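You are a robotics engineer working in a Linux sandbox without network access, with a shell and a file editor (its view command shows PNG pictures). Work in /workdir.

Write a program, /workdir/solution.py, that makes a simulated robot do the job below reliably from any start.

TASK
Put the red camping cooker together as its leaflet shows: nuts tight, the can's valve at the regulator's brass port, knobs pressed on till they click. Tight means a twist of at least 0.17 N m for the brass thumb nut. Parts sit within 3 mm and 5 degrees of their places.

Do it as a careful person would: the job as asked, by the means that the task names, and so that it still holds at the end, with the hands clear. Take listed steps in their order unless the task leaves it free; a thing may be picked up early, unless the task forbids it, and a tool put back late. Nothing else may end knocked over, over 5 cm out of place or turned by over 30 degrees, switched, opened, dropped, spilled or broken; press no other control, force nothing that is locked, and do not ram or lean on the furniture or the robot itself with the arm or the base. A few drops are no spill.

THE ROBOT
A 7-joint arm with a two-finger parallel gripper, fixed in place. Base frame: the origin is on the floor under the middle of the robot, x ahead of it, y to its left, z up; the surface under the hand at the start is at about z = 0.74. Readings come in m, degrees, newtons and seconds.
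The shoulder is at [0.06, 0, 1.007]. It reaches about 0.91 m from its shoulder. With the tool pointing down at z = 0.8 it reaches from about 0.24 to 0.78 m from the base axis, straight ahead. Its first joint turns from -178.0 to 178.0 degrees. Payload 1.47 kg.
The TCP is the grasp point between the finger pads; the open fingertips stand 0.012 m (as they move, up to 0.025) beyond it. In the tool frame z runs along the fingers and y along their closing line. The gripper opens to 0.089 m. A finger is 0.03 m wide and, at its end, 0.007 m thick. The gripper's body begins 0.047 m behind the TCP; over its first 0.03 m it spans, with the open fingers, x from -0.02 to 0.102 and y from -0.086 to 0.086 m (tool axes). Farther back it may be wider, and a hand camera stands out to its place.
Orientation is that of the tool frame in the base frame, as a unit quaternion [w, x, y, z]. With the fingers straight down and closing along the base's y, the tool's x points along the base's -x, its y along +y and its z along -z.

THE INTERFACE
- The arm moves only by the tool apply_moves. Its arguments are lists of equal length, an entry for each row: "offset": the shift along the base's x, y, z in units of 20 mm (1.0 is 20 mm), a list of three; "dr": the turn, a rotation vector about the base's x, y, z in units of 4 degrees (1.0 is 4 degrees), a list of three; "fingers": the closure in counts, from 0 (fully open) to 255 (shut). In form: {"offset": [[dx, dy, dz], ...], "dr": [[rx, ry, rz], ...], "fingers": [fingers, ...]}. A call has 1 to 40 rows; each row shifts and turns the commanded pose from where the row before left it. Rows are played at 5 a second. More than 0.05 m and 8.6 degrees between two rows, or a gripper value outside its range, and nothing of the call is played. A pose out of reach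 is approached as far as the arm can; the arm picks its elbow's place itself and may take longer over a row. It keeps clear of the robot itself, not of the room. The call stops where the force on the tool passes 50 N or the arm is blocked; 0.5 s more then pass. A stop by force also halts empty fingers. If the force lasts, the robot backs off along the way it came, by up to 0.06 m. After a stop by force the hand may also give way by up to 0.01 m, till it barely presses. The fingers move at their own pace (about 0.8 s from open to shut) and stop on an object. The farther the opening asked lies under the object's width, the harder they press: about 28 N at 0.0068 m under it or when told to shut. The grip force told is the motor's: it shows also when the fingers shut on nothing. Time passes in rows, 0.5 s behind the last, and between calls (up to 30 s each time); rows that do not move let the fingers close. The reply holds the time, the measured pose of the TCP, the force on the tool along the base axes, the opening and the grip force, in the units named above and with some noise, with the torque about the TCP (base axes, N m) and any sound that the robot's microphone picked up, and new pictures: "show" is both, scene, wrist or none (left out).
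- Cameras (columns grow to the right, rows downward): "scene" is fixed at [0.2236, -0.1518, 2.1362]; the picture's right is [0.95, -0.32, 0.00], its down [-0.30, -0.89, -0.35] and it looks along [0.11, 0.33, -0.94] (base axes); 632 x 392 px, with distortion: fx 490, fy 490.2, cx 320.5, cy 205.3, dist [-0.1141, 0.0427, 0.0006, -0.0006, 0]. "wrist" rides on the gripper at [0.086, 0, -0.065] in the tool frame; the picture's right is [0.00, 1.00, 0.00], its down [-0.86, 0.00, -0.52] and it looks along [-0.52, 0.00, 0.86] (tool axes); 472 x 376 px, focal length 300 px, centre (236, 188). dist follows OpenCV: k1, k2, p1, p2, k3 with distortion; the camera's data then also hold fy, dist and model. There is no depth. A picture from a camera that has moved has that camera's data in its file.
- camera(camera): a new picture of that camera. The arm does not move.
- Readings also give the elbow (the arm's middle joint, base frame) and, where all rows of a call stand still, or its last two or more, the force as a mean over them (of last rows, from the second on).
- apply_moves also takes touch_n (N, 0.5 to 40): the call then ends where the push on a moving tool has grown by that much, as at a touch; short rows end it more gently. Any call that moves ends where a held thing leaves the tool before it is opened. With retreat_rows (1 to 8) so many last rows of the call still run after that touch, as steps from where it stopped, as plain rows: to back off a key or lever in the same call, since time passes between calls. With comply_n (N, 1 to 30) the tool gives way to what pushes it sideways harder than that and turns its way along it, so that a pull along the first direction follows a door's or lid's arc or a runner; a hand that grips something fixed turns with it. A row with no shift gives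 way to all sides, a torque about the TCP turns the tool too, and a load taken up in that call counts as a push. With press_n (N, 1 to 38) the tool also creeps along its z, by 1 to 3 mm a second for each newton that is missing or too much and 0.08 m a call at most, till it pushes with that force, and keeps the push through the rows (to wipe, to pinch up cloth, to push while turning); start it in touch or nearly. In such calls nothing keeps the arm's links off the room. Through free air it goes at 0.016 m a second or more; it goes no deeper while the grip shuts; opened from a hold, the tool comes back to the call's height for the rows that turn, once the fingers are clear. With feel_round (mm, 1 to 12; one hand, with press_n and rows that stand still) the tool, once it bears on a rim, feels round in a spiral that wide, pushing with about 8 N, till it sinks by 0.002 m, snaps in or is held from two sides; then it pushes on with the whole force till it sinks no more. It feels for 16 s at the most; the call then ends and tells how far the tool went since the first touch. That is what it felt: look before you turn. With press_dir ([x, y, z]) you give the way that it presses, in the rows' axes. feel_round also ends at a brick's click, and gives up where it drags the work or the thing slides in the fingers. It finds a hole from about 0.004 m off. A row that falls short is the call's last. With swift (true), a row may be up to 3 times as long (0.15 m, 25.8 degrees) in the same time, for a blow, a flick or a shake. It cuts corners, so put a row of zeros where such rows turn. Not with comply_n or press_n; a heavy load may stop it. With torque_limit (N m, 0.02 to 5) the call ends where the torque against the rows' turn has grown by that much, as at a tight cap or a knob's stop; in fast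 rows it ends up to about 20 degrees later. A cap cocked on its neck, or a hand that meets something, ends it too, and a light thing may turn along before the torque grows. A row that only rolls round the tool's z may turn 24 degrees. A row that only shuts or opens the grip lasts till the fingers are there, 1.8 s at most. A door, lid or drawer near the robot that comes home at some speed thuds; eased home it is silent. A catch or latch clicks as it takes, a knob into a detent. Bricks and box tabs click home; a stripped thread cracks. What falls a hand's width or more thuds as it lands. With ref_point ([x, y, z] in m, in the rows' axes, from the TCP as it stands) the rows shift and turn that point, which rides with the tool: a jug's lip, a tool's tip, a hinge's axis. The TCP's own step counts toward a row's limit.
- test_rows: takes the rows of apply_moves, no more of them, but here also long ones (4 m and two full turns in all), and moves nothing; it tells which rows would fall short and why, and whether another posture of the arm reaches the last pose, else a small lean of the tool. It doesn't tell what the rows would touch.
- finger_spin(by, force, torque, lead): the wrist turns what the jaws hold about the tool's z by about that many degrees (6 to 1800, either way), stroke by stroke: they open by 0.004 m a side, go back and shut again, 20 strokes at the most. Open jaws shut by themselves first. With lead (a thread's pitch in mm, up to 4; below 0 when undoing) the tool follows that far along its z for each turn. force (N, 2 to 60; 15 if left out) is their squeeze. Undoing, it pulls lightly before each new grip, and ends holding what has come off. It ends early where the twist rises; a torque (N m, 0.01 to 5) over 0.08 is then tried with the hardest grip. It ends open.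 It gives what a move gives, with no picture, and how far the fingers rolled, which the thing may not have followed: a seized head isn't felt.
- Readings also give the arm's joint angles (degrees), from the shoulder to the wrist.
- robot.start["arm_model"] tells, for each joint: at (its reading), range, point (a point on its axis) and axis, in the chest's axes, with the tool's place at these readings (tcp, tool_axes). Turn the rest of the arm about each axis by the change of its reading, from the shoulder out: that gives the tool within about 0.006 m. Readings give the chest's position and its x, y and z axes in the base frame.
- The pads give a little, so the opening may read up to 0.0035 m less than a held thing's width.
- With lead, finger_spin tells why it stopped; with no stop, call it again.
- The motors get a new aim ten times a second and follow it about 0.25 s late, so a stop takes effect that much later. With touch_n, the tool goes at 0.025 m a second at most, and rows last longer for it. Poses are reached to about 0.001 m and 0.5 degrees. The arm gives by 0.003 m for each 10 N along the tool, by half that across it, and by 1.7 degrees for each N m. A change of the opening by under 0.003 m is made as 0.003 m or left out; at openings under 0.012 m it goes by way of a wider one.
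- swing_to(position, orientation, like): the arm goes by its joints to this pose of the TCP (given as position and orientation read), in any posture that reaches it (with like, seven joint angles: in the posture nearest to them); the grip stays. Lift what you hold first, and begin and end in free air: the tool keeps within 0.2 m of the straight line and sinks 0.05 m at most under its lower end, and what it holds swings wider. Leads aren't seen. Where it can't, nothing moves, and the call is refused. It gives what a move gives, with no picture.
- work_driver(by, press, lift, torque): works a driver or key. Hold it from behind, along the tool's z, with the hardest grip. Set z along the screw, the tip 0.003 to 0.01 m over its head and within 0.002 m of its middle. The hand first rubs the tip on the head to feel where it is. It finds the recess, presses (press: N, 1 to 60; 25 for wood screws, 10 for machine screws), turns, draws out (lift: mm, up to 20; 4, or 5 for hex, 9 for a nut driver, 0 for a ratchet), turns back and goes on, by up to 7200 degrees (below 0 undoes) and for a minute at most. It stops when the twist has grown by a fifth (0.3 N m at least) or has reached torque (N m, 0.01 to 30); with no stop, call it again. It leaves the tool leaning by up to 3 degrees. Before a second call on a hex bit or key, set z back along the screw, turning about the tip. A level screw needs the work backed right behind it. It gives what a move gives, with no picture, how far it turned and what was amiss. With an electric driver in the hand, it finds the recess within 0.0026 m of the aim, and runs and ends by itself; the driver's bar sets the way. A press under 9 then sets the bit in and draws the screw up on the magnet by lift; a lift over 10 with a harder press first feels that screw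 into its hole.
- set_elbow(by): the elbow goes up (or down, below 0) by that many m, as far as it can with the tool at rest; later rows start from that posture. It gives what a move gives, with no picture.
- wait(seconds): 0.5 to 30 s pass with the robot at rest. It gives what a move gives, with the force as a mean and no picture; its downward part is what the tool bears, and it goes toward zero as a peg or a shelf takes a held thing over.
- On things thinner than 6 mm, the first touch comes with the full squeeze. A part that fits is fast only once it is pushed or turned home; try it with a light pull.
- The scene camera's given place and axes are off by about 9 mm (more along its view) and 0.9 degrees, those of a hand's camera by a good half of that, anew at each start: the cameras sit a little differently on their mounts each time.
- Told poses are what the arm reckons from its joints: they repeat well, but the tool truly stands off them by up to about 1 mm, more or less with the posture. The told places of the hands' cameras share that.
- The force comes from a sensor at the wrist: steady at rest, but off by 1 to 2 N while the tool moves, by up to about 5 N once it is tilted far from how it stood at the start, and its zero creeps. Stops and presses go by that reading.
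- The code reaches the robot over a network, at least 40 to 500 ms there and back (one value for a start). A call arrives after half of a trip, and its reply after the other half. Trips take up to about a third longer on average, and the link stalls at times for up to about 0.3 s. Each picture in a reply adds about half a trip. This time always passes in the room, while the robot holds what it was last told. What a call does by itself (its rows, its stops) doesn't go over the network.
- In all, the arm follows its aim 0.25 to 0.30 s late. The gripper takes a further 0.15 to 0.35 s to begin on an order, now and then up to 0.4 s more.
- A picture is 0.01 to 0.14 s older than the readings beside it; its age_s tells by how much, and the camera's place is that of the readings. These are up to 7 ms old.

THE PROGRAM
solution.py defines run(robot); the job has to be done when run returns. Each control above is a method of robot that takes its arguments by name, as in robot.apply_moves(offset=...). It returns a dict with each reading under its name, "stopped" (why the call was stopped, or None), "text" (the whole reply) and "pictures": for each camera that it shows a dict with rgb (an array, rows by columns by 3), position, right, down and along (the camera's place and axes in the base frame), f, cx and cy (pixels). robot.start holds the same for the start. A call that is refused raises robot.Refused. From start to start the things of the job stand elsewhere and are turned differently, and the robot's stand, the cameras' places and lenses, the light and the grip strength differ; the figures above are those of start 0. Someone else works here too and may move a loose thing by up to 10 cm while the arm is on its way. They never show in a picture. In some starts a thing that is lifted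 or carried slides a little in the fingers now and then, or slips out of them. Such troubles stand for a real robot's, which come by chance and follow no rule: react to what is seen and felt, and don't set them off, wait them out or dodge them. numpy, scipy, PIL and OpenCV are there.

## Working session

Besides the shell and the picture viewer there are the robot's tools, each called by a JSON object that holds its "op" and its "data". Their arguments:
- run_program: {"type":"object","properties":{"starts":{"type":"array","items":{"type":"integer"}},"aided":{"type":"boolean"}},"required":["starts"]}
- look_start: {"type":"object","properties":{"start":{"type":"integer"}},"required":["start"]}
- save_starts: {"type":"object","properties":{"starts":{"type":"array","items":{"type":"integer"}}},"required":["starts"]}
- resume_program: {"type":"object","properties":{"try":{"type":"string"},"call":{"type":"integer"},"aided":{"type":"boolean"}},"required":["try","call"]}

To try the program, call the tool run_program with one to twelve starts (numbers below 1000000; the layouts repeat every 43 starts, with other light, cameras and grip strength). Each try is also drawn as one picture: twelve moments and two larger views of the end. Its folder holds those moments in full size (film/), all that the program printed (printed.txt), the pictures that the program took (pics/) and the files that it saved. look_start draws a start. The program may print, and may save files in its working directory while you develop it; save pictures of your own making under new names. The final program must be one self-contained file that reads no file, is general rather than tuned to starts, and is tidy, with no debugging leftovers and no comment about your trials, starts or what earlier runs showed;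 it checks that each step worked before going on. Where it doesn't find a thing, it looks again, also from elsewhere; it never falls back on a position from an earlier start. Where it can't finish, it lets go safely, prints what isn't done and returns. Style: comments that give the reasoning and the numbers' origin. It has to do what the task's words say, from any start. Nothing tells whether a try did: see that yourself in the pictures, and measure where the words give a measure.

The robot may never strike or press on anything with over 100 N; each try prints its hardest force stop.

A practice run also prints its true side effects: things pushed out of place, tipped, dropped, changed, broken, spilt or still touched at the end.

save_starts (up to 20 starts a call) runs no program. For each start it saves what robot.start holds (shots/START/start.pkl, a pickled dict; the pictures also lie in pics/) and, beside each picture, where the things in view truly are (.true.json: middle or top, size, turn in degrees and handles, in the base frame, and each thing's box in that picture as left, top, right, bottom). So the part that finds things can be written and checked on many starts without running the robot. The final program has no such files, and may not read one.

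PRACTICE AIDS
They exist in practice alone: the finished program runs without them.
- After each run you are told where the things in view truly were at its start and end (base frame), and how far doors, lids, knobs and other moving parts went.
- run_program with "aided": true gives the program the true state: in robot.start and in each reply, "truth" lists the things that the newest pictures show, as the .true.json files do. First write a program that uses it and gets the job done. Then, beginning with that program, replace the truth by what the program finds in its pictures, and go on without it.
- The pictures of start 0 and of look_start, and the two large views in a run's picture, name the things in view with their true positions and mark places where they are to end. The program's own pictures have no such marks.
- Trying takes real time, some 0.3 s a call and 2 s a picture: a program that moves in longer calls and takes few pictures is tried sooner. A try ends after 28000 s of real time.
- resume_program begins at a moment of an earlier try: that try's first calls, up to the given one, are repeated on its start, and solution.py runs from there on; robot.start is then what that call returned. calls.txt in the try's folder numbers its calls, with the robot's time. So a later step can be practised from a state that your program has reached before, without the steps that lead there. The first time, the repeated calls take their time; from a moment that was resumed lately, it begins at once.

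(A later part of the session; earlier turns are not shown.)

View /workdir/v/a.png

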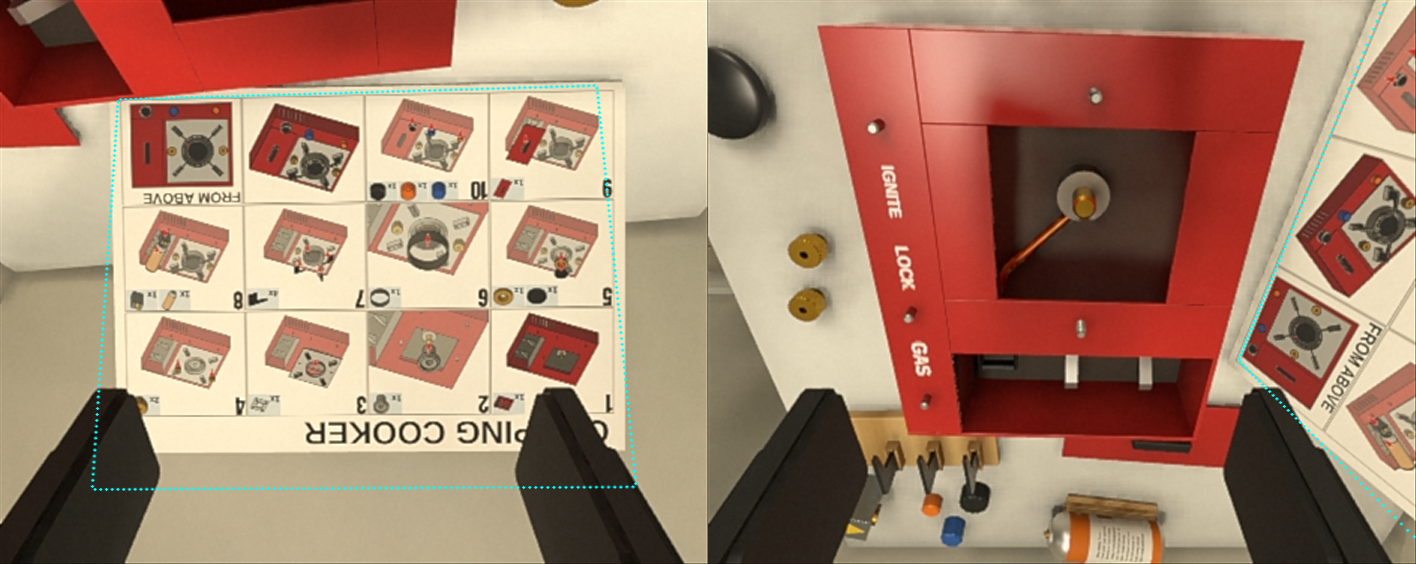

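```bash
cd /workdir; ls; ls dev tools runs
```

```text
dev
pics
runs
shots
solution.py
start0
tools
v
dev:
e1.py
e2.py
e3.py
kin.py
lib0.py
p0_head.py
p1_geom.py
p2_shape.py
p3_parts.py
p4_vision.py

runs:
002_start1
005_start45
006_start45
007_start45
008_start45

tools:
cam.py
lg.py
meas.py
sheet.py
tab.py
```

```bash
cd /workdir; cat dev/p0_head.py dev/p1_geom.py dev/p2_shape.py
```

```text
"""Assemble the red camping cooker in the order of its leaflet.

Lengths are in mm and angles in degrees; metres appear only where the robot is spoken to.
Poses are 4x4 matrices.  The dimensions of the things were measured on calibrated close-up
pictures; where the things stand is found anew from the cameras each time.
"""
import itertools
from dataclasses import dataclass, field
from functools import cached_property

import cv2
import numpy as np
from scipy.spatial.transform import Rotation


# ---------------------------------------------------------------- geometry

def turn(axis, degrees):
    """4x4 rotation about 'x', 'y' or 'z'."""
    c, s = np.cos(np.radians(degrees)), np.sin(np.radians(degrees))
    i, j = {"x": (1, 2), "y": (2, 0), "z": (0, 1)}[axis]
    m = np.eye(4)
    m[i, i], m[i, j], m[j, i], m[j, j] = c, -s, s, c
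    return m


def shift(x, y=None, z=None):
    m = np.eye(4)
    m[:3, 3] = x if y is None else (x, y, z)
    return m


def upright(x, y, z, yaw=0.0):
    return shift(x, y, z) @ turn("z", yaw)


def screw(six):
    """Pose from a shift (mm) and a rotation vector (degrees)."""
    m = shift(six[:3])
    m[:3, :3] = cv2.Rodrigues(np.radians(np.asarray(six[3:], float)))[0]
    return m


def unscrew(pose):
    return np.r_[pose[:3, 3], Rotation.from_matrix(pose[:3, :3]).as_rotvec(degrees=True)]


def inverse(pose):
    m = np.eye(4)
    m[:3, :3] = pose[:3, :3].T
    m[:3, 3] = -pose[:3, :3].T @ pose[:3, 3]
    return m


def carry(pose, points):
    return np.asarray(points, float) @ pose[:3, :3].T + pose[:3, 3]


def wrap(degrees, period=360.0):
    return (degrees + period / 2) % period - period / 2


def heading(vector):
    return float(np.degrees(np.arctan2(vector[1], vector[0])))


def lean_of(pose):
    """Angle between the pose's z axis and the vertical, whichever way up."""
    return float(np.degrees(np.arccos(min(1.0, abs(pose[2, 2])))))


def raised(pose, by):
    return shift(0, 0, by) @ pose


def span(reach, step):
    """Values from -reach to reach, step apart, with 0 among them."""
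    n = int(reach / step)
    return np.arange(-n, n + 1) * float(step)


class Shape:
    """A thing in its own frame: solids that hide, and edges that pictures show."""

    def __init__(self, spacing=2.0):
        self.spacing = spacing
        self.solids = []        # (frame, low corner, high corner, radius or None, +1 or -1 for a hole)
        self.barrels = []       # (frame, radius, z0, z1): their outline depends on the eye
        self.points = np.zeros((0, 3))
        self.tangents = np.zeros((0, 3))

    def add(self, points, tangents, frame):
        self.points = np.vstack([self.points, carry(frame, points)])
        self.tangents = np.vstack([self.tangents, tangents @ frame[:3, :3].T])

    def line(self, a, b, frame=np.eye(4)):
        a, b = np.array(a, float), np.array(b, float)
        length = np.linalg.norm(b - a)
        n = max(1, round(length / self.spacing))
        self.add(a + np.outer((np.arange(n) + 0.5) / n, b - a), np.tile((b - a) / length, (n, 1)), frame)

    def loop(self, corners, frame=np.eye(4)):
        for a, b in zip(corners, corners[1:] + corners[:1]):
            self.line(a, b, frame)

    def rectangle(self, x0, x1, y0, y1, z, frame=np.eye(4)):
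        self.loop([(x0, y0, z), (x1, y0, z), (x1, y1, z), (x0, y1, z)], frame)

    def circle(self, r, z, frame=np.eye(4)):
        a = np.linspace(0, 2 * np.pi, max(12, round(2 * np.pi * r / self.spacing)), endpoint=False)
        self.add(np.c_[r * np.cos(a), r * np.sin(a), 0 * a + z], np.c_[-np.sin(a), np.cos(a), 0 * a], frame)

    def block(self, x0, x1, y0, y1, z0, z1, frame=np.eye(4), sign=1, edges="top foot side"):
        self.solids.append((frame, np.array([x0, y0, z0], float), np.array([x1, y1, z1], float), None, sign))
        for name, z in (("foot", z0), ("top", z1)):
            if name in edges:
                self.rectangle(x0, x1, y0, y1, z, frame)
        if "side" in edges:
            for x, y in ((x0, y0), (x1, y0), (x1, y1), (x0, y1)):
                self.line((x, y, z0), (x, y, z1), frame)

    def drum(self, r, z0, z1, frame=np.eye(4), sign=1, edges="top foot side"):
        self.solids.append((frame, np.array([-r, -r, z0], float), np.array([r, r, z1], float), r, sign))
        for name, z in (("foot", z0), ("top", z1)):
            if name in edges:
                self.circle(r, z, frame)
        if "side" in edges:
            self.barrels.append((frame, r, z0, z1))

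    def hides(self, points, eye):
        """Which of the points have more than a graze of material between them and the eye."""
        material = np.zeros(len(points))
        for frame, low, high, r, sign in self.solids:
            back = inverse(frame)
            p = carry(back, points)
            d = carry(back, eye) - p
            length = np.linalg.norm(d, axis=1)
            d = d / length[:, None] + 1e-9
            a, b = (low - p) / d, (high - p) / d
            enter = np.maximum(np.minimum(a, b).max(1), 0)
            leave = np.minimum(np.maximum(a, b).min(1), length)
            if r is not None:
                dd, pd = (d[:, :2] ** 2).sum(1), (p[:, :2] * d[:, :2]).sum(1)
                root = np.sqrt(np.maximum(pd ** 2 - dd * ((p[:, :2] ** 2).sum(1) - r * r), 0))
                enter, leave = np.maximum(enter, (-pd - root) / dd), np.minimum(leave, (-pd + root) / dd)
            material += sign * np.maximum(leave - enter, 0)
        return material > 0.5

    def edges(self, eye):
        """Points and tangents of the edges and outlines that an eye at this place sees."""
        outline = Shape(self.spacing)
        for frame, r, z0, z1 in self.barrels:
            e = carry(inverse(frame), eye)
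            if np.hypot(e[0], e[1]) > 1.2 * r:
                for side in (-1, 1):
                    a = np.arctan2(e[1], e[0]) + side * np.arccos(r / np.hypot(e[0], e[1]))
                    outline.line((r * np.cos(a), r * np.sin(a), z0), (r * np.cos(a), r * np.sin(a), z1), frame)
        points = np.vstack([self.points, outline.points])
        tangents = np.vstack([self.tangents, outline.tangents])
        seen = ~self.hides(points, eye)
        return points[seen], tangents[seen]

    @cached_property
    def skin(self):
        """Points all over the surface, 5 mm apart, to keep the hand away from."""
        faces = [self.points]
        for frame, low, high, r, sign in self.solids:
            axes = [np.linspace(a, b, int((b - a) / 5) + 2) for a, b in zip(low, high)]
            p = np.stack(np.meshgrid(*axes, indexing="ij"), -1).reshape(-1, 3)
            p = p[((p == low) | (p == high)).any(1)]
            if r is not None:
                p[:, :2] *= np.minimum(1, r / (np.hypot(p[:, 0], p[:, 1]) + 1e-9))[:, None]
            if sign > 0:
                faces.append(carry(frame, p))
        points = np.vstack(faces)
        for frame, low, high, r, sign in self.solids:
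            if sign < 0:
                p = carry(inverse(frame), points)
                hollow = ((p > low + (0.1, 0.1, -0.1)) & (p < high - (0.1, 0.1, -0.1))).all(1)
                points = points[~(hollow & (r is None or np.hypot(p[:, 0], p[:, 1]) < r - 0.1))]
        return points
```

```bash
cd /workdir; cat dev/p3_parts.py
```

```text
# ---------------------------------------------------------------- the things
# Each frame lies in the middle of the thing's underside, z up.  The cooker's x runs to the
# right and its y to the rear as seen from the knobs.

DECK = 76.0                             # top of the cooker's body
JET = (-45.0, 17.0)
STUD_TOP, STUD_X = 89.0, 73.0           # the studs stand either side of the jet
STEM_TOP, STEM_Y = 86.0, -96.0
STEM_X = {"orange spark button": -100.0, "blue lock knob": 20.0, "black gas knob": 100.0}
BAY_X, BAY_FLOOR = 99.5, 9.0
POCKET_Y = -51.0
PLATE = 3.0                             # thickness of the drip plate
SOCKET_R, SOCKET_TOP = 80.0, 17.0
DIAGONALS = (45, 135, 225, 315)
PORT_Y, PORT_Z = 17.0, 34.0             # the face of the regulator's brass port
CAN_R, CAN_HALF = 25.2, 68.5
ALONG_Y = turn("x", -90)                # lays a drum's axis along y


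def cooker_shape():
    s = Shape(3.0)
    s.block(-145, 145, -118, 118, 4, DECK, edges="top")
    s.block(-101, 11, -39, 73, BAY_FLOOR, DECK, sign=-1, edges="top")
    # The bay's outer walls are so thin that their inner edges would be confused with the outer.
    s.block(57, 142, -74, 115, BAY_FLOOR, DECK, sign=-1, edges="")
    s.line((57, -74, DECK), (57, 115, DECK))
    s.line((57, -74, DECK), (142, -74, DECK))
    s.spacing = 1.5
    s.drum(18, BAY_FLOOR, 30, shift(*JET, 0), edges="top")
    s.drum(7.8, 30, 48, shift(*JET, 0), edges="side")
    for x in (-STUD_X, STUD_X):
        s.drum(2.9, DECK, STUD_TOP, shift(JET[0] + x, JET[1], 0), edges="side")
    for x in STEM_X.values():
        s.drum(2.9, DECK, STEM_TOP, shift(x, STEM_Y, 0), edges="side")
    for x, y in itertools.product((-27.5, 27.5), (15, 80)):     # the tips of the can's cradles
        s.block(-3.5, 3.5, -5, 5, BAY_FLOOR, 34.5, shift(BAY_X + x, y, 0), edges="top")
    return s


def burner_shape():
    s = Shape()
    s.drum(16, 0, 41.5, edges="foot side")
    s.drum(27, 41.5, 54.3)
    s.drum(20.5, 47.3, 54.3, sign=-1, edges="foot")
    s.circle(21.6, 54.3)
    s.drum(8.3, 0, 47.3, sign=-1)
    return s


def plate_shape():
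    s = Shape(2.5)
    s.block(-88, 88, -88, 88, 0, PLATE, edges="top")
    s.drum(42, PLATE, 15.2, edges="top foot")
    s.drum(39, 0, 15.2, sign=-1, edges="top")
    for x in (-STUD_X, STUD_X):
        s.drum(4.1, 0, PLATE, shift(x, 0, 0), sign=-1, edges="top")
    for angle in DIAGONALS:
        s.block(SOCKET_R - 16.5, SOCKET_R + 16.5, -6.4, 6.4, PLATE, SOCKET_TOP, turn("z", angle))
    return s


def nut_shape():
    s = Shape(1.2)
    s.drum(7.6, 0, 9.3, edges="foot side")
    s.drum(12.2, 9.3, 22)
    s.drum(3, 0, 22, sign=-1)
    return s


def flame_ring_shape():
    s = Shape()
    s.drum(19.5, 0, 7.2, edges="")
    s.drum(26, 7.2, 19.2)
    s.drum(12, 0, 19.2, sign=-1, edges="foot")
    s.circle(13, 19.2)
    return s


def burner_top_shape():
    s = Shape()
    s.drum(11.5, 0, 7, edges="")
    s.drum(28, 7, 15)
    return s


def guard_shape():
    s = Shape(3.0)
    s.drum(46, 0, 28)
    s.drum(43, 0, 28, sign=-1)
    return s


def pan_arm_shape():
    """The frame is under the foot; the nose points along -x."""
    s = Shape(1.2)
    s.block(-12, 12, -2, 2, 0, 40, edges="")
    s.block(-43, 8, -2, 2, 37, 44, edges="")
    s.block(-27, -12, -2, 2, 33.5, 37, edges="")
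    profile = [(-12, 0), (12, 0), (12, 40), (8, 44), (-43, 44), (-43, 37), (-12, 30)]
    for y in (-2, 2):
        s.loop([(x, y, z) for x, z in profile])
    for x, z in profile[:-1]:
        s.line((x, -2, z), (x, 2, z))
    return s


def regulator_shape():
    s = Shape(1.5)
    s.block(-18, 18, -13, 13, 0, 54)
    s.drum(11, 13, PORT_Y, shift(0, 0, PORT_Z) @ ALONG_Y, edges="top side")
    s.loop([(-9, -8, 54), (9, -8, 54), (0, 9.5, 54)])           # the arrow points to the port
    return s


def can_shape():
    """The can lies along y with its valve at -y, as it does in the cooker."""
    s = Shape(2.5)
    axis = shift(0, 0, CAN_R) @ ALONG_Y
    s.drum(CAN_R, -41.5, 64.4, axis)
    for y in (-18, 54):                                         # borders of the label
        s.circle(CAN_R, y, axis)
    s.drum(14, -61.5, -41.5, axis, edges="foot")
    s.drum(3.5, -CAN_HALF, -61.5, axis, edges="")
    return s


def cover_shape():
    s = Shape(3.0)
    s.block(-41, 41, -93, 93, 0, 8, edges="")                   # the lip that enters the bay
    s.block(-45, 45, -97, 97, 8, 10.2, edges="top")
    s.spacing = 1.5
    s.block(-6, 6, -29, 29, 10.2, 26)
    return s


def knob_shape(r, height):
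    s = Shape(1.2)
    s.drum(r, 0, height - 2)                                    # the top 2 mm are bevelled
    s.drum(r - 2, height - 2, height, edges="")
    return s


ROUND = [turn("z", a) for a in range(0, 360, 15)]
HALF_TURN = [np.eye(4), turn("z", 180)]
ROLLED = [shift(0, 0, CAN_R) @ turn("y", a) @ shift(0, 0, -CAN_R) for a in (0, 12, -12, 24, -24, 36, -36)]


@dataclass(eq=False)
class Kind:
    name: str
    shape: Shape
    width: float = 0.0          # the opening while it is held
    tips: tuple = (0, 0, 0)     # the point between the fingertips while it is held
    jaws: tuple = (0, 180)      # headings of the tool's x at which the jaws fit it
    alike: list = field(default_factory=lambda: [np.eye(4)])    # turns that leave it the same
    stand: float = 0.0          # height of its underside over the table while it waits
    play: float = 8.0           # room beside each finger on the way down to it
    entry: float = 0.0          # how far it slides into its place


COOKER = Kind("red camping cooker", cooker_shape())
BURNER = Kind("burner body", burner_shape(), 54, (0, 0, 36), (0,), ROUND, entry=20)
DRIP_PLATE = Kind("steel drip plate", plate_shape(), 84, (0, 0, 4.5), range(0, 360, 15), HALF_TURN, entry=13)
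NUT = Kind("brass thumb nut", nut_shape(), 24.4, (0, 0, 7), (0,), ROUND, entry=10)
FLAME_RING = Kind("brass flame ring", flame_ring_shape(), 52, (0, 0, 8.5), (0,), ROUND, entry=7)
BURNER_TOP = Kind("black burner top", burner_top_shape(), 56, (0, 0, 3), (0,), ROUND, entry=7)
# The guard is wider than the jaws open, so it is taken by its wall; the flat inner finger
# bridges the wall's curve by 2.7 mm.
GUARD = Kind("wind guard ring", guard_shape(), 5.7, (0, 43.1, 14), (0, 180), ROUND, entry=12)
PAN_ARM = Kind("black pan arm", pan_arm_shape(), 4, (-5, 0, 20), stand=12, entry=14)
REGULATOR = Kind("gas regulator", regulator_shape(), 36, (0, 0, 34), (90, 270), entry=9)
CAN = Kind("slim butane can", can_shape(), 2 * CAN_R, (0, 6, CAN_R - 7), (90, 270), ROLLED, stand=6, entry=12)
COVER = Kind("red bay cover", cover_shape(), 12, (0, 0, 12), (90, 270), HALF_TURN, entry=8)
ORANGE = Kind("orange spark button", knob_shape(11, 17), 22, (0, 0, 3), (0,), ROUND, entry=10)
BLUE = Kind("blue lock knob", knob_shape(13.2, 24), 26.4, (0, 0, 4), (0,), ROUND, entry=10)
BLACK = Kind("black gas knob", knob_shape(16.7, 20), 33.4, (0, 0, 3), (0,), ROUND, entry=10)
KNOBS = (ORANGE, BLUE, BLACK)
```

```bash
cd /workdir; cat dev/p4_vision.py dev/kin.py dev/lib0.py
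```

```text
# ---------------------------------------------------------------- seeing

def sample(image, uv):
    uv = uv.astype(np.float32)
    return cv2.remap(image, uv[..., 0], uv[..., 1], cv2.INTER_LINEAR)


def edge_field(image):
    """Per pixel (cos, sin) of twice the edge normal's angle: length 1 on an edge, 0 off it.

    Doubling the angle makes light-on-dark and dark-on-light the same, which matters because
    the metal parts are now darker, now brighter than the table.
    """
    gx, gy = cv2.Sobel(image, -1, 1, 0, scale=1 / 8), cv2.Sobel(image, -1, 0, 1, scale=1 / 8)
    xx, yy, xy = (gx * gx).sum(2), (gy * gy).sum(2), (gx * gy).sum(2)
    floor = 12.0 + 6.0 * np.median(xx + yy)                     # well above the picture's grain
    return np.dstack([xx - yy, 2 * xy]) / (xx + yy + floor)[..., None]


class View:
    """A pinhole picture, the pose of its camera, and the fingers that stand in it."""

    def __init__(self, picture, pose, tool=None, gap=None):
        rgb = picture["rgb"]
        self.f, self.centre = picture["f"], np.array([picture["cx"], picture["cy"]])
        if "dist" in picture:
            lens = np.array([[self.f, 0, picture["cx"]], [0, picture["fy"], picture["cy"]], [0, 0, 1]])
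            plain = lens.copy()
            plain[1, 1] = self.f
            rgb = cv2.undistort(rgb, lens, np.asarray(picture["dist"], float), None, plain)
        self.image = cv2.GaussianBlur(rgb.astype(np.float32), (0, 0), 0.7)
        self.field = edge_field(self.image)
        self.pose, self.tool, self.gap = pose, tool, gap

    def project(self, points):
        p = carry(inverse(self.pose), points)
        return self.centre + self.f * p[..., :2] / np.maximum(p[..., 2:], 1.0)

    def shows(self, points, blockers=()):
        """Which points lie in the picture, hidden neither by the fingers nor by the blockers."""
        uv = self.project(points)
        seen = ((uv > 3) & (uv < np.array(self.image.shape[1::-1]) - 4)).all(1)
        fingers = [] if self.tool is None else [(finger_shape(round(self.gap)), self.tool)]
        for shape, pose in list(blockers) + fingers:
            back = inverse(pose)
            seen[seen] = ~shape.hides(carry(back, points[seen]), carry(back, self.pose[:3, 3]))
        return seen

    def edges(self, shape, pose, blockers=()):
        """The shape's edges that this view should show, in the shape's frame."""
        points, tangents = shape.edges(carry(inverse(pose), self.pose[:3, 3]))
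        seen = self.shows(carry(pose, points), blockers)
        return points[seen], tangents[seen]

    def normals(self, points, tangents):
        """Pixels of edge points (base frame) and the edges' unit normals in the picture."""
        uv = self.project(points)
        along = self.project(points + 0.2 * tangents) - uv
        along /= np.linalg.norm(along, axis=-1, keepdims=True) + 1e-9
        return uv, along[..., ::-1] * (-1, 1)

    def match(self, points, tangents, pose, reach):
        """Look up to reach pixels to either side of each edge point for the picture's own edge.

        Gives its offset, its weight, the point in camera axes, and how the predicted offset
        grows as that point moves.
        """
        world = carry(pose, points)
        uv, normal = self.normals(world, tangents @ pose[:3, :3].T)
        steps = span(reach + 1, 0.5)
        profile = sample(self.image, uv[:, None] + normal[:, None] * steps[:, None])
        slope = np.linalg.norm(profile[:, 2:] - profile[:, :-2], axis=2)
        before, peak, after, steps = slope[:, :-2], slope[:, 1:-1], slope[:, 2:], steps[2:-2]
        merit = np.sqrt(peak) * ((peak >= before) & (peak > after)) * np.exp(-(steps / reach) ** 2)
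        best = np.arange(len(uv)), merit.argmax(1)
        bend = np.minimum(before[best] - 2 * peak[best] + after[best], -1e-6)
        offset = steps[best[1]] + np.clip(0.25 * (before[best] - after[best]) / bend, -0.25, 0.25)
        weight = (merit[best] > 0) * peak[best] ** 2 / (peak[best] ** 2 + 60)
        p = carry(inverse(self.pose), world)
        gain = np.c_[normal, -(normal * p[:, :2]).sum(1) / p[:, 2]] * self.f / p[:, 2:]
        return offset, weight, p, gain


def sweep(views, shape, poses, blockers=()):
    """Mean agreement (-1 to 1) of the pictures' edges with the shape at each of the poses.

    The poses lie close together, so the edges in sight are those of the middle one.
    """
    poses = np.asarray(poses)
    total, count = np.zeros(len(poses)), 1
    for view in views:
        points, tangents = view.edges(shape, poses[len(poses) // 2], blockers)
        skip = len(points) // 250 + 1
        points, tangents = points[::skip], tangents[::skip]
        if len(points) == 0:
            continue
        for start in range(0, len(poses), 1000):
            some = poses[start:start + 1000]
            turns = some[:, :3, :3].transpose(0, 2, 1)
            uv, n = view.normals(points @ turns + some[:, None, :3, 3], tangents @ turns)
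            seen = sample(view.field, uv)
            agree = seen[..., 0] * (n[..., 0] ** 2 - n[..., 1] ** 2) + seen[..., 1] * 2 * n[..., 0] * n[..., 1]
            total[start:start + 1000] += agree.sum(1)
        count += len(points)
    return total / count


def nearby(pose, reach, step, yaws=(0,)):
    """Poses on a level grid round the given one, which comes in the middle of the list."""
    return np.array([shift(x, y, 0) @ shift(pose[:3, 3]) @ turn("z", a) @ shift(-pose[:3, 3]) @ pose
                     for a in yaws for x in span(reach, step) for y in span(reach, step)])


def twist_rows(points, gain):
    """Rows of a Jacobian for a small shift (mm) and turn (degrees) of the points' frame."""
    return np.c_[gain, np.radians(np.cross(points, gain))]


def fit(views, shape, pose, spread, blockers=(), frame=None, reaches=(3, 2, 1.5, 1.5)):
    """Move the pose until the shape's edges lie on those in the views (robust Gauss-Newton).

    spread is how far it may be off in each of the six freedoms of frame, which by default has
    the base's axes and lies at the thing.  Also gives the share of its edges that were found.
    """
    frame = shift(pose[:3, 3]) if frame is None else frame
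    stiffness = np.diag(1 / np.maximum(spread, 1e-4) ** 2)
    edges = [(view, *view.edges(shape, pose, blockers)) for view in views]
    edges = [e for e in edges if len(e[1])]
    change, fitted, found = np.zeros(6), pose, [0.0]
    for reach in reaches if edges else ():
        normal, pull, found = stiffness.copy(), -stiffness @ change, []
        for view, points, tangents in edges:
            offset, weight, _, gain = view.match(points, tangents, fitted, reach)
            found.extend((weight > 0.25) & (np.abs(offset) < 0.9))
            weight = weight / (1 + (3 * offset / reach) ** 2)
            rows = twist_rows(carry(inverse(frame) @ fitted, points), gain @ view.pose[:3, :3].T @ frame[:3, :3])
            normal += rows.T @ (rows * weight[:, None])
            pull += rows.T @ (weight * offset)
        change = change + np.linalg.solve(normal, pull)
        fitted = frame @ screw(change) @ inverse(frame) @ pose
    return fitted, float(np.mean(found))


def calibrate(views, mount, pose, reaches):
    """Fit the hand camera's mount and the cooker's pose together to views from several sides.

    Turning the hand turns the mount's error with it while the cooker stays, which tells the two
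    apart.  The spreads are the stated error of the mount, and a cooker flat on the table.
    """
    stiffness = np.diag(1 / np.array([6, 6, 6, 0.7, 0.7, 0.7, 20, 20, 3, 1e-4, 1e-4, 5]) ** 2)
    change, start = np.zeros(12), (mount, pose)
    for reach in reaches:
        normal, pull = stiffness.copy(), -stiffness @ change
        for view in views:
            view.pose = view.tool @ mount
            points, tangents = view.edges(COOKER.shape, pose)
            if len(points):
                offset, weight, p, gain = view.match(points, tangents, pose, reach)
                weight = weight / (1 + (3 * offset / reach) ** 2)
                rows = np.c_[-twist_rows(p, gain), twist_rows(points, gain @ view.pose[:3, :3].T @ pose[:3, :3])]
                normal += rows.T @ (rows * weight[:, None])
                pull += rows.T @ (weight * offset)
        change += np.linalg.solve(normal, pull)
        mount, pose = start[0] @ screw(change[:6]), start[1] @ screw(change[6:])
    for view in views:
        view.pose = view.tool @ mount
    return mount, pose
class Kin:
    def __init__(s, start):
        m = start['arm_model']; s.at = np.array(m['at']); s.range = np.array(m['range'])
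        C = np.array(start['chest position'])
        s.pt = np.array(m['point']) + C; s.ax = np.array(m['axis']); s.ax /= np.linalg.norm(s.ax, axis=1)[:, None]
        s.tcp = np.array(m['tcp']) + C; s.R = Rot.from_matrix(np.array(m['tool_axes']).T).as_matrix()
    def fk(s, q):
        Rs = Rot.from_rotvec(s.ax * np.radians(q - s.at)[:, None]).as_matrix()
        R, t = np.eye(3), np.zeros(3); pts, axs = [], []
        for Ri, c, a in zip(Rs, s.pt, s.ax):
            pts.append(R @ c + t); axs.append(R @ a)
            t = t + R @ (c - Ri @ c); R = R @ Ri
        return R @ s.tcp + t, R @ s.R, np.array(pts), np.array(axs)
    def ik(s, p, R, psi):
        q = np.array([azi(p), 10., 0., 70., 0., 60., -psi]); free = [0, 1, 3, 4, 5, 6]
        for _ in range(40):
            t, Rt, pts, axs = s.fk(q)
            e = np.r_[p - t, 0.3 * Rot.from_matrix(R @ Rt.T).as_rotvec()]
            if np.linalg.norm(e) < 1e-4: break
            J = np.vstack([np.cross(axs, t - pts).T, 0.3 * axs.T])[:, free]
            d = np.degrees(J.T @ np.linalg.solve(J @ J.T + 1e-4 * np.eye(6), e))
            q[free] += d * min(1, 25 / np.abs(d).max())
        return q, np.linalg.norm(e)
import numpy as np, cv2, os, time, pickle
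from scipy.spatial.transform import Rotation as Rot

CAM_T = np.array([0.086, 0, -0.065])
def quat_R(q): return Rot.from_quat([q[1], q[2], q[3], q[0]]).as_matrix()
def R_quat(R):
    x, y, z, w = Rot.from_matrix(R).as_quat(); return [w, x, y, z]
def Rz(d): return Rot.from_euler('z', d, degrees=True).as_matrix()
def Ry(d): return Rot.from_euler('y', d, degrees=True).as_matrix()
def Rx(d): return Rot.from_euler('x', d, degrees=True).as_matrix()
def wrap(a, m=360.): return (a + m / 2) % m - m / 2
def azi(p): return np.degrees(np.arctan2(p[1], p[0]))
DOWN = np.diag([1., -1., -1.])
def down(yaw, pitch=0.):
    # yaw: heading of the tool's x (camera side). pitch -31: camera straight down
    return Rz(yaw) @ Ry(pitch) @ DOWN
def yaw_of(R): return np.degrees(np.arctan2(R[0, 1], -R[1, 1]))

class Arm:
    def __init__(s, robot):
        s.r = robot; s.log = []; s.take(robot.start); s.sync(); s.f = 0
        s.yaw = s.yaw + 360 * round((s.o['joint angles'][0] - s.o['joint angles'][6] - s.yaw) / 360)
    def sync(s):
        s.p = s.mp.copy(); y = yaw_of(s.mR); s.yaw = y if not hasattr(s, 'yaw') else s.yaw + wrap(y - s.yaw)
        z = Rz(-y) @ s.mR[:, 2]; s.pitch = np.degrees(np.arctan2(-z[0], -z[2])); s.R = s.mR.copy()
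    def take(s, o):
        s.o = o; s.mp = np.array(o['position'], float); s.mR = quat_R(o['orientation']); s.log.append(o); return o
    def go(s, p=None, yaw=None, pitch=None, f=None, step=0.04, ang=8.0, hold=0, **kw):
        p = s.p if p is None else np.asarray(p, float)
        yaw = s.yaw if yaw is None else azi(p) + wrap(yaw - azi(p)); pitch = s.pitch if pitch is None else pitch
        if f is not None: s.f = f
        n = int(max(1, np.ceil(np.linalg.norm(p - s.p) / step), np.ceil(np.hypot(yaw - s.yaw, pitch - s.pitch) / ang)))
        off, dr = [], []; R0 = s.R
        for i in range(1, n + 1):
            R = down(s.yaw + (yaw - s.yaw) * i / n, s.pitch + (pitch - s.pitch) * i / n)
            off.append(((p - s.p) / n / 0.02).tolist()); dr.append((Rot.from_matrix(R @ R0.T).as_rotvec(degrees=True) / 4).tolist()); R0 = R
        off += [[0, 0, 0]] * hold; dr += [[0, 0, 0]] * hold
        while off:
            k = min(40, len(off)); k2 = dict(kw)
            if len(off) > k: k2.pop('show', None)
            o = s.take(s.r.apply_moves(offset=off[:k], dr=dr[:k], fingers=[s.f] * k, **k2))
            off, dr = off[k:], dr[k:]
            if o['stopped']: break
        s.p, s.R, s.yaw, s.pitch = p.copy(), R, yaw, pitch
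        if o['stopped']:
            print('stopped', o['stopped']); s.sync()
        return o
    def look(s, target, dist, yaw, pitch, **kw):
        R = down(yaw, pitch); along = R @ np.array([-0.5167, 0, 0.8562])
        p = np.asarray(target) - along * dist - R @ CAM_T
        return s.go(p, yaw, pitch, hold=2, show='wrist', **kw)
    def save(s): pickle.dump(s.log, open('log.pkl', 'wb'))
```

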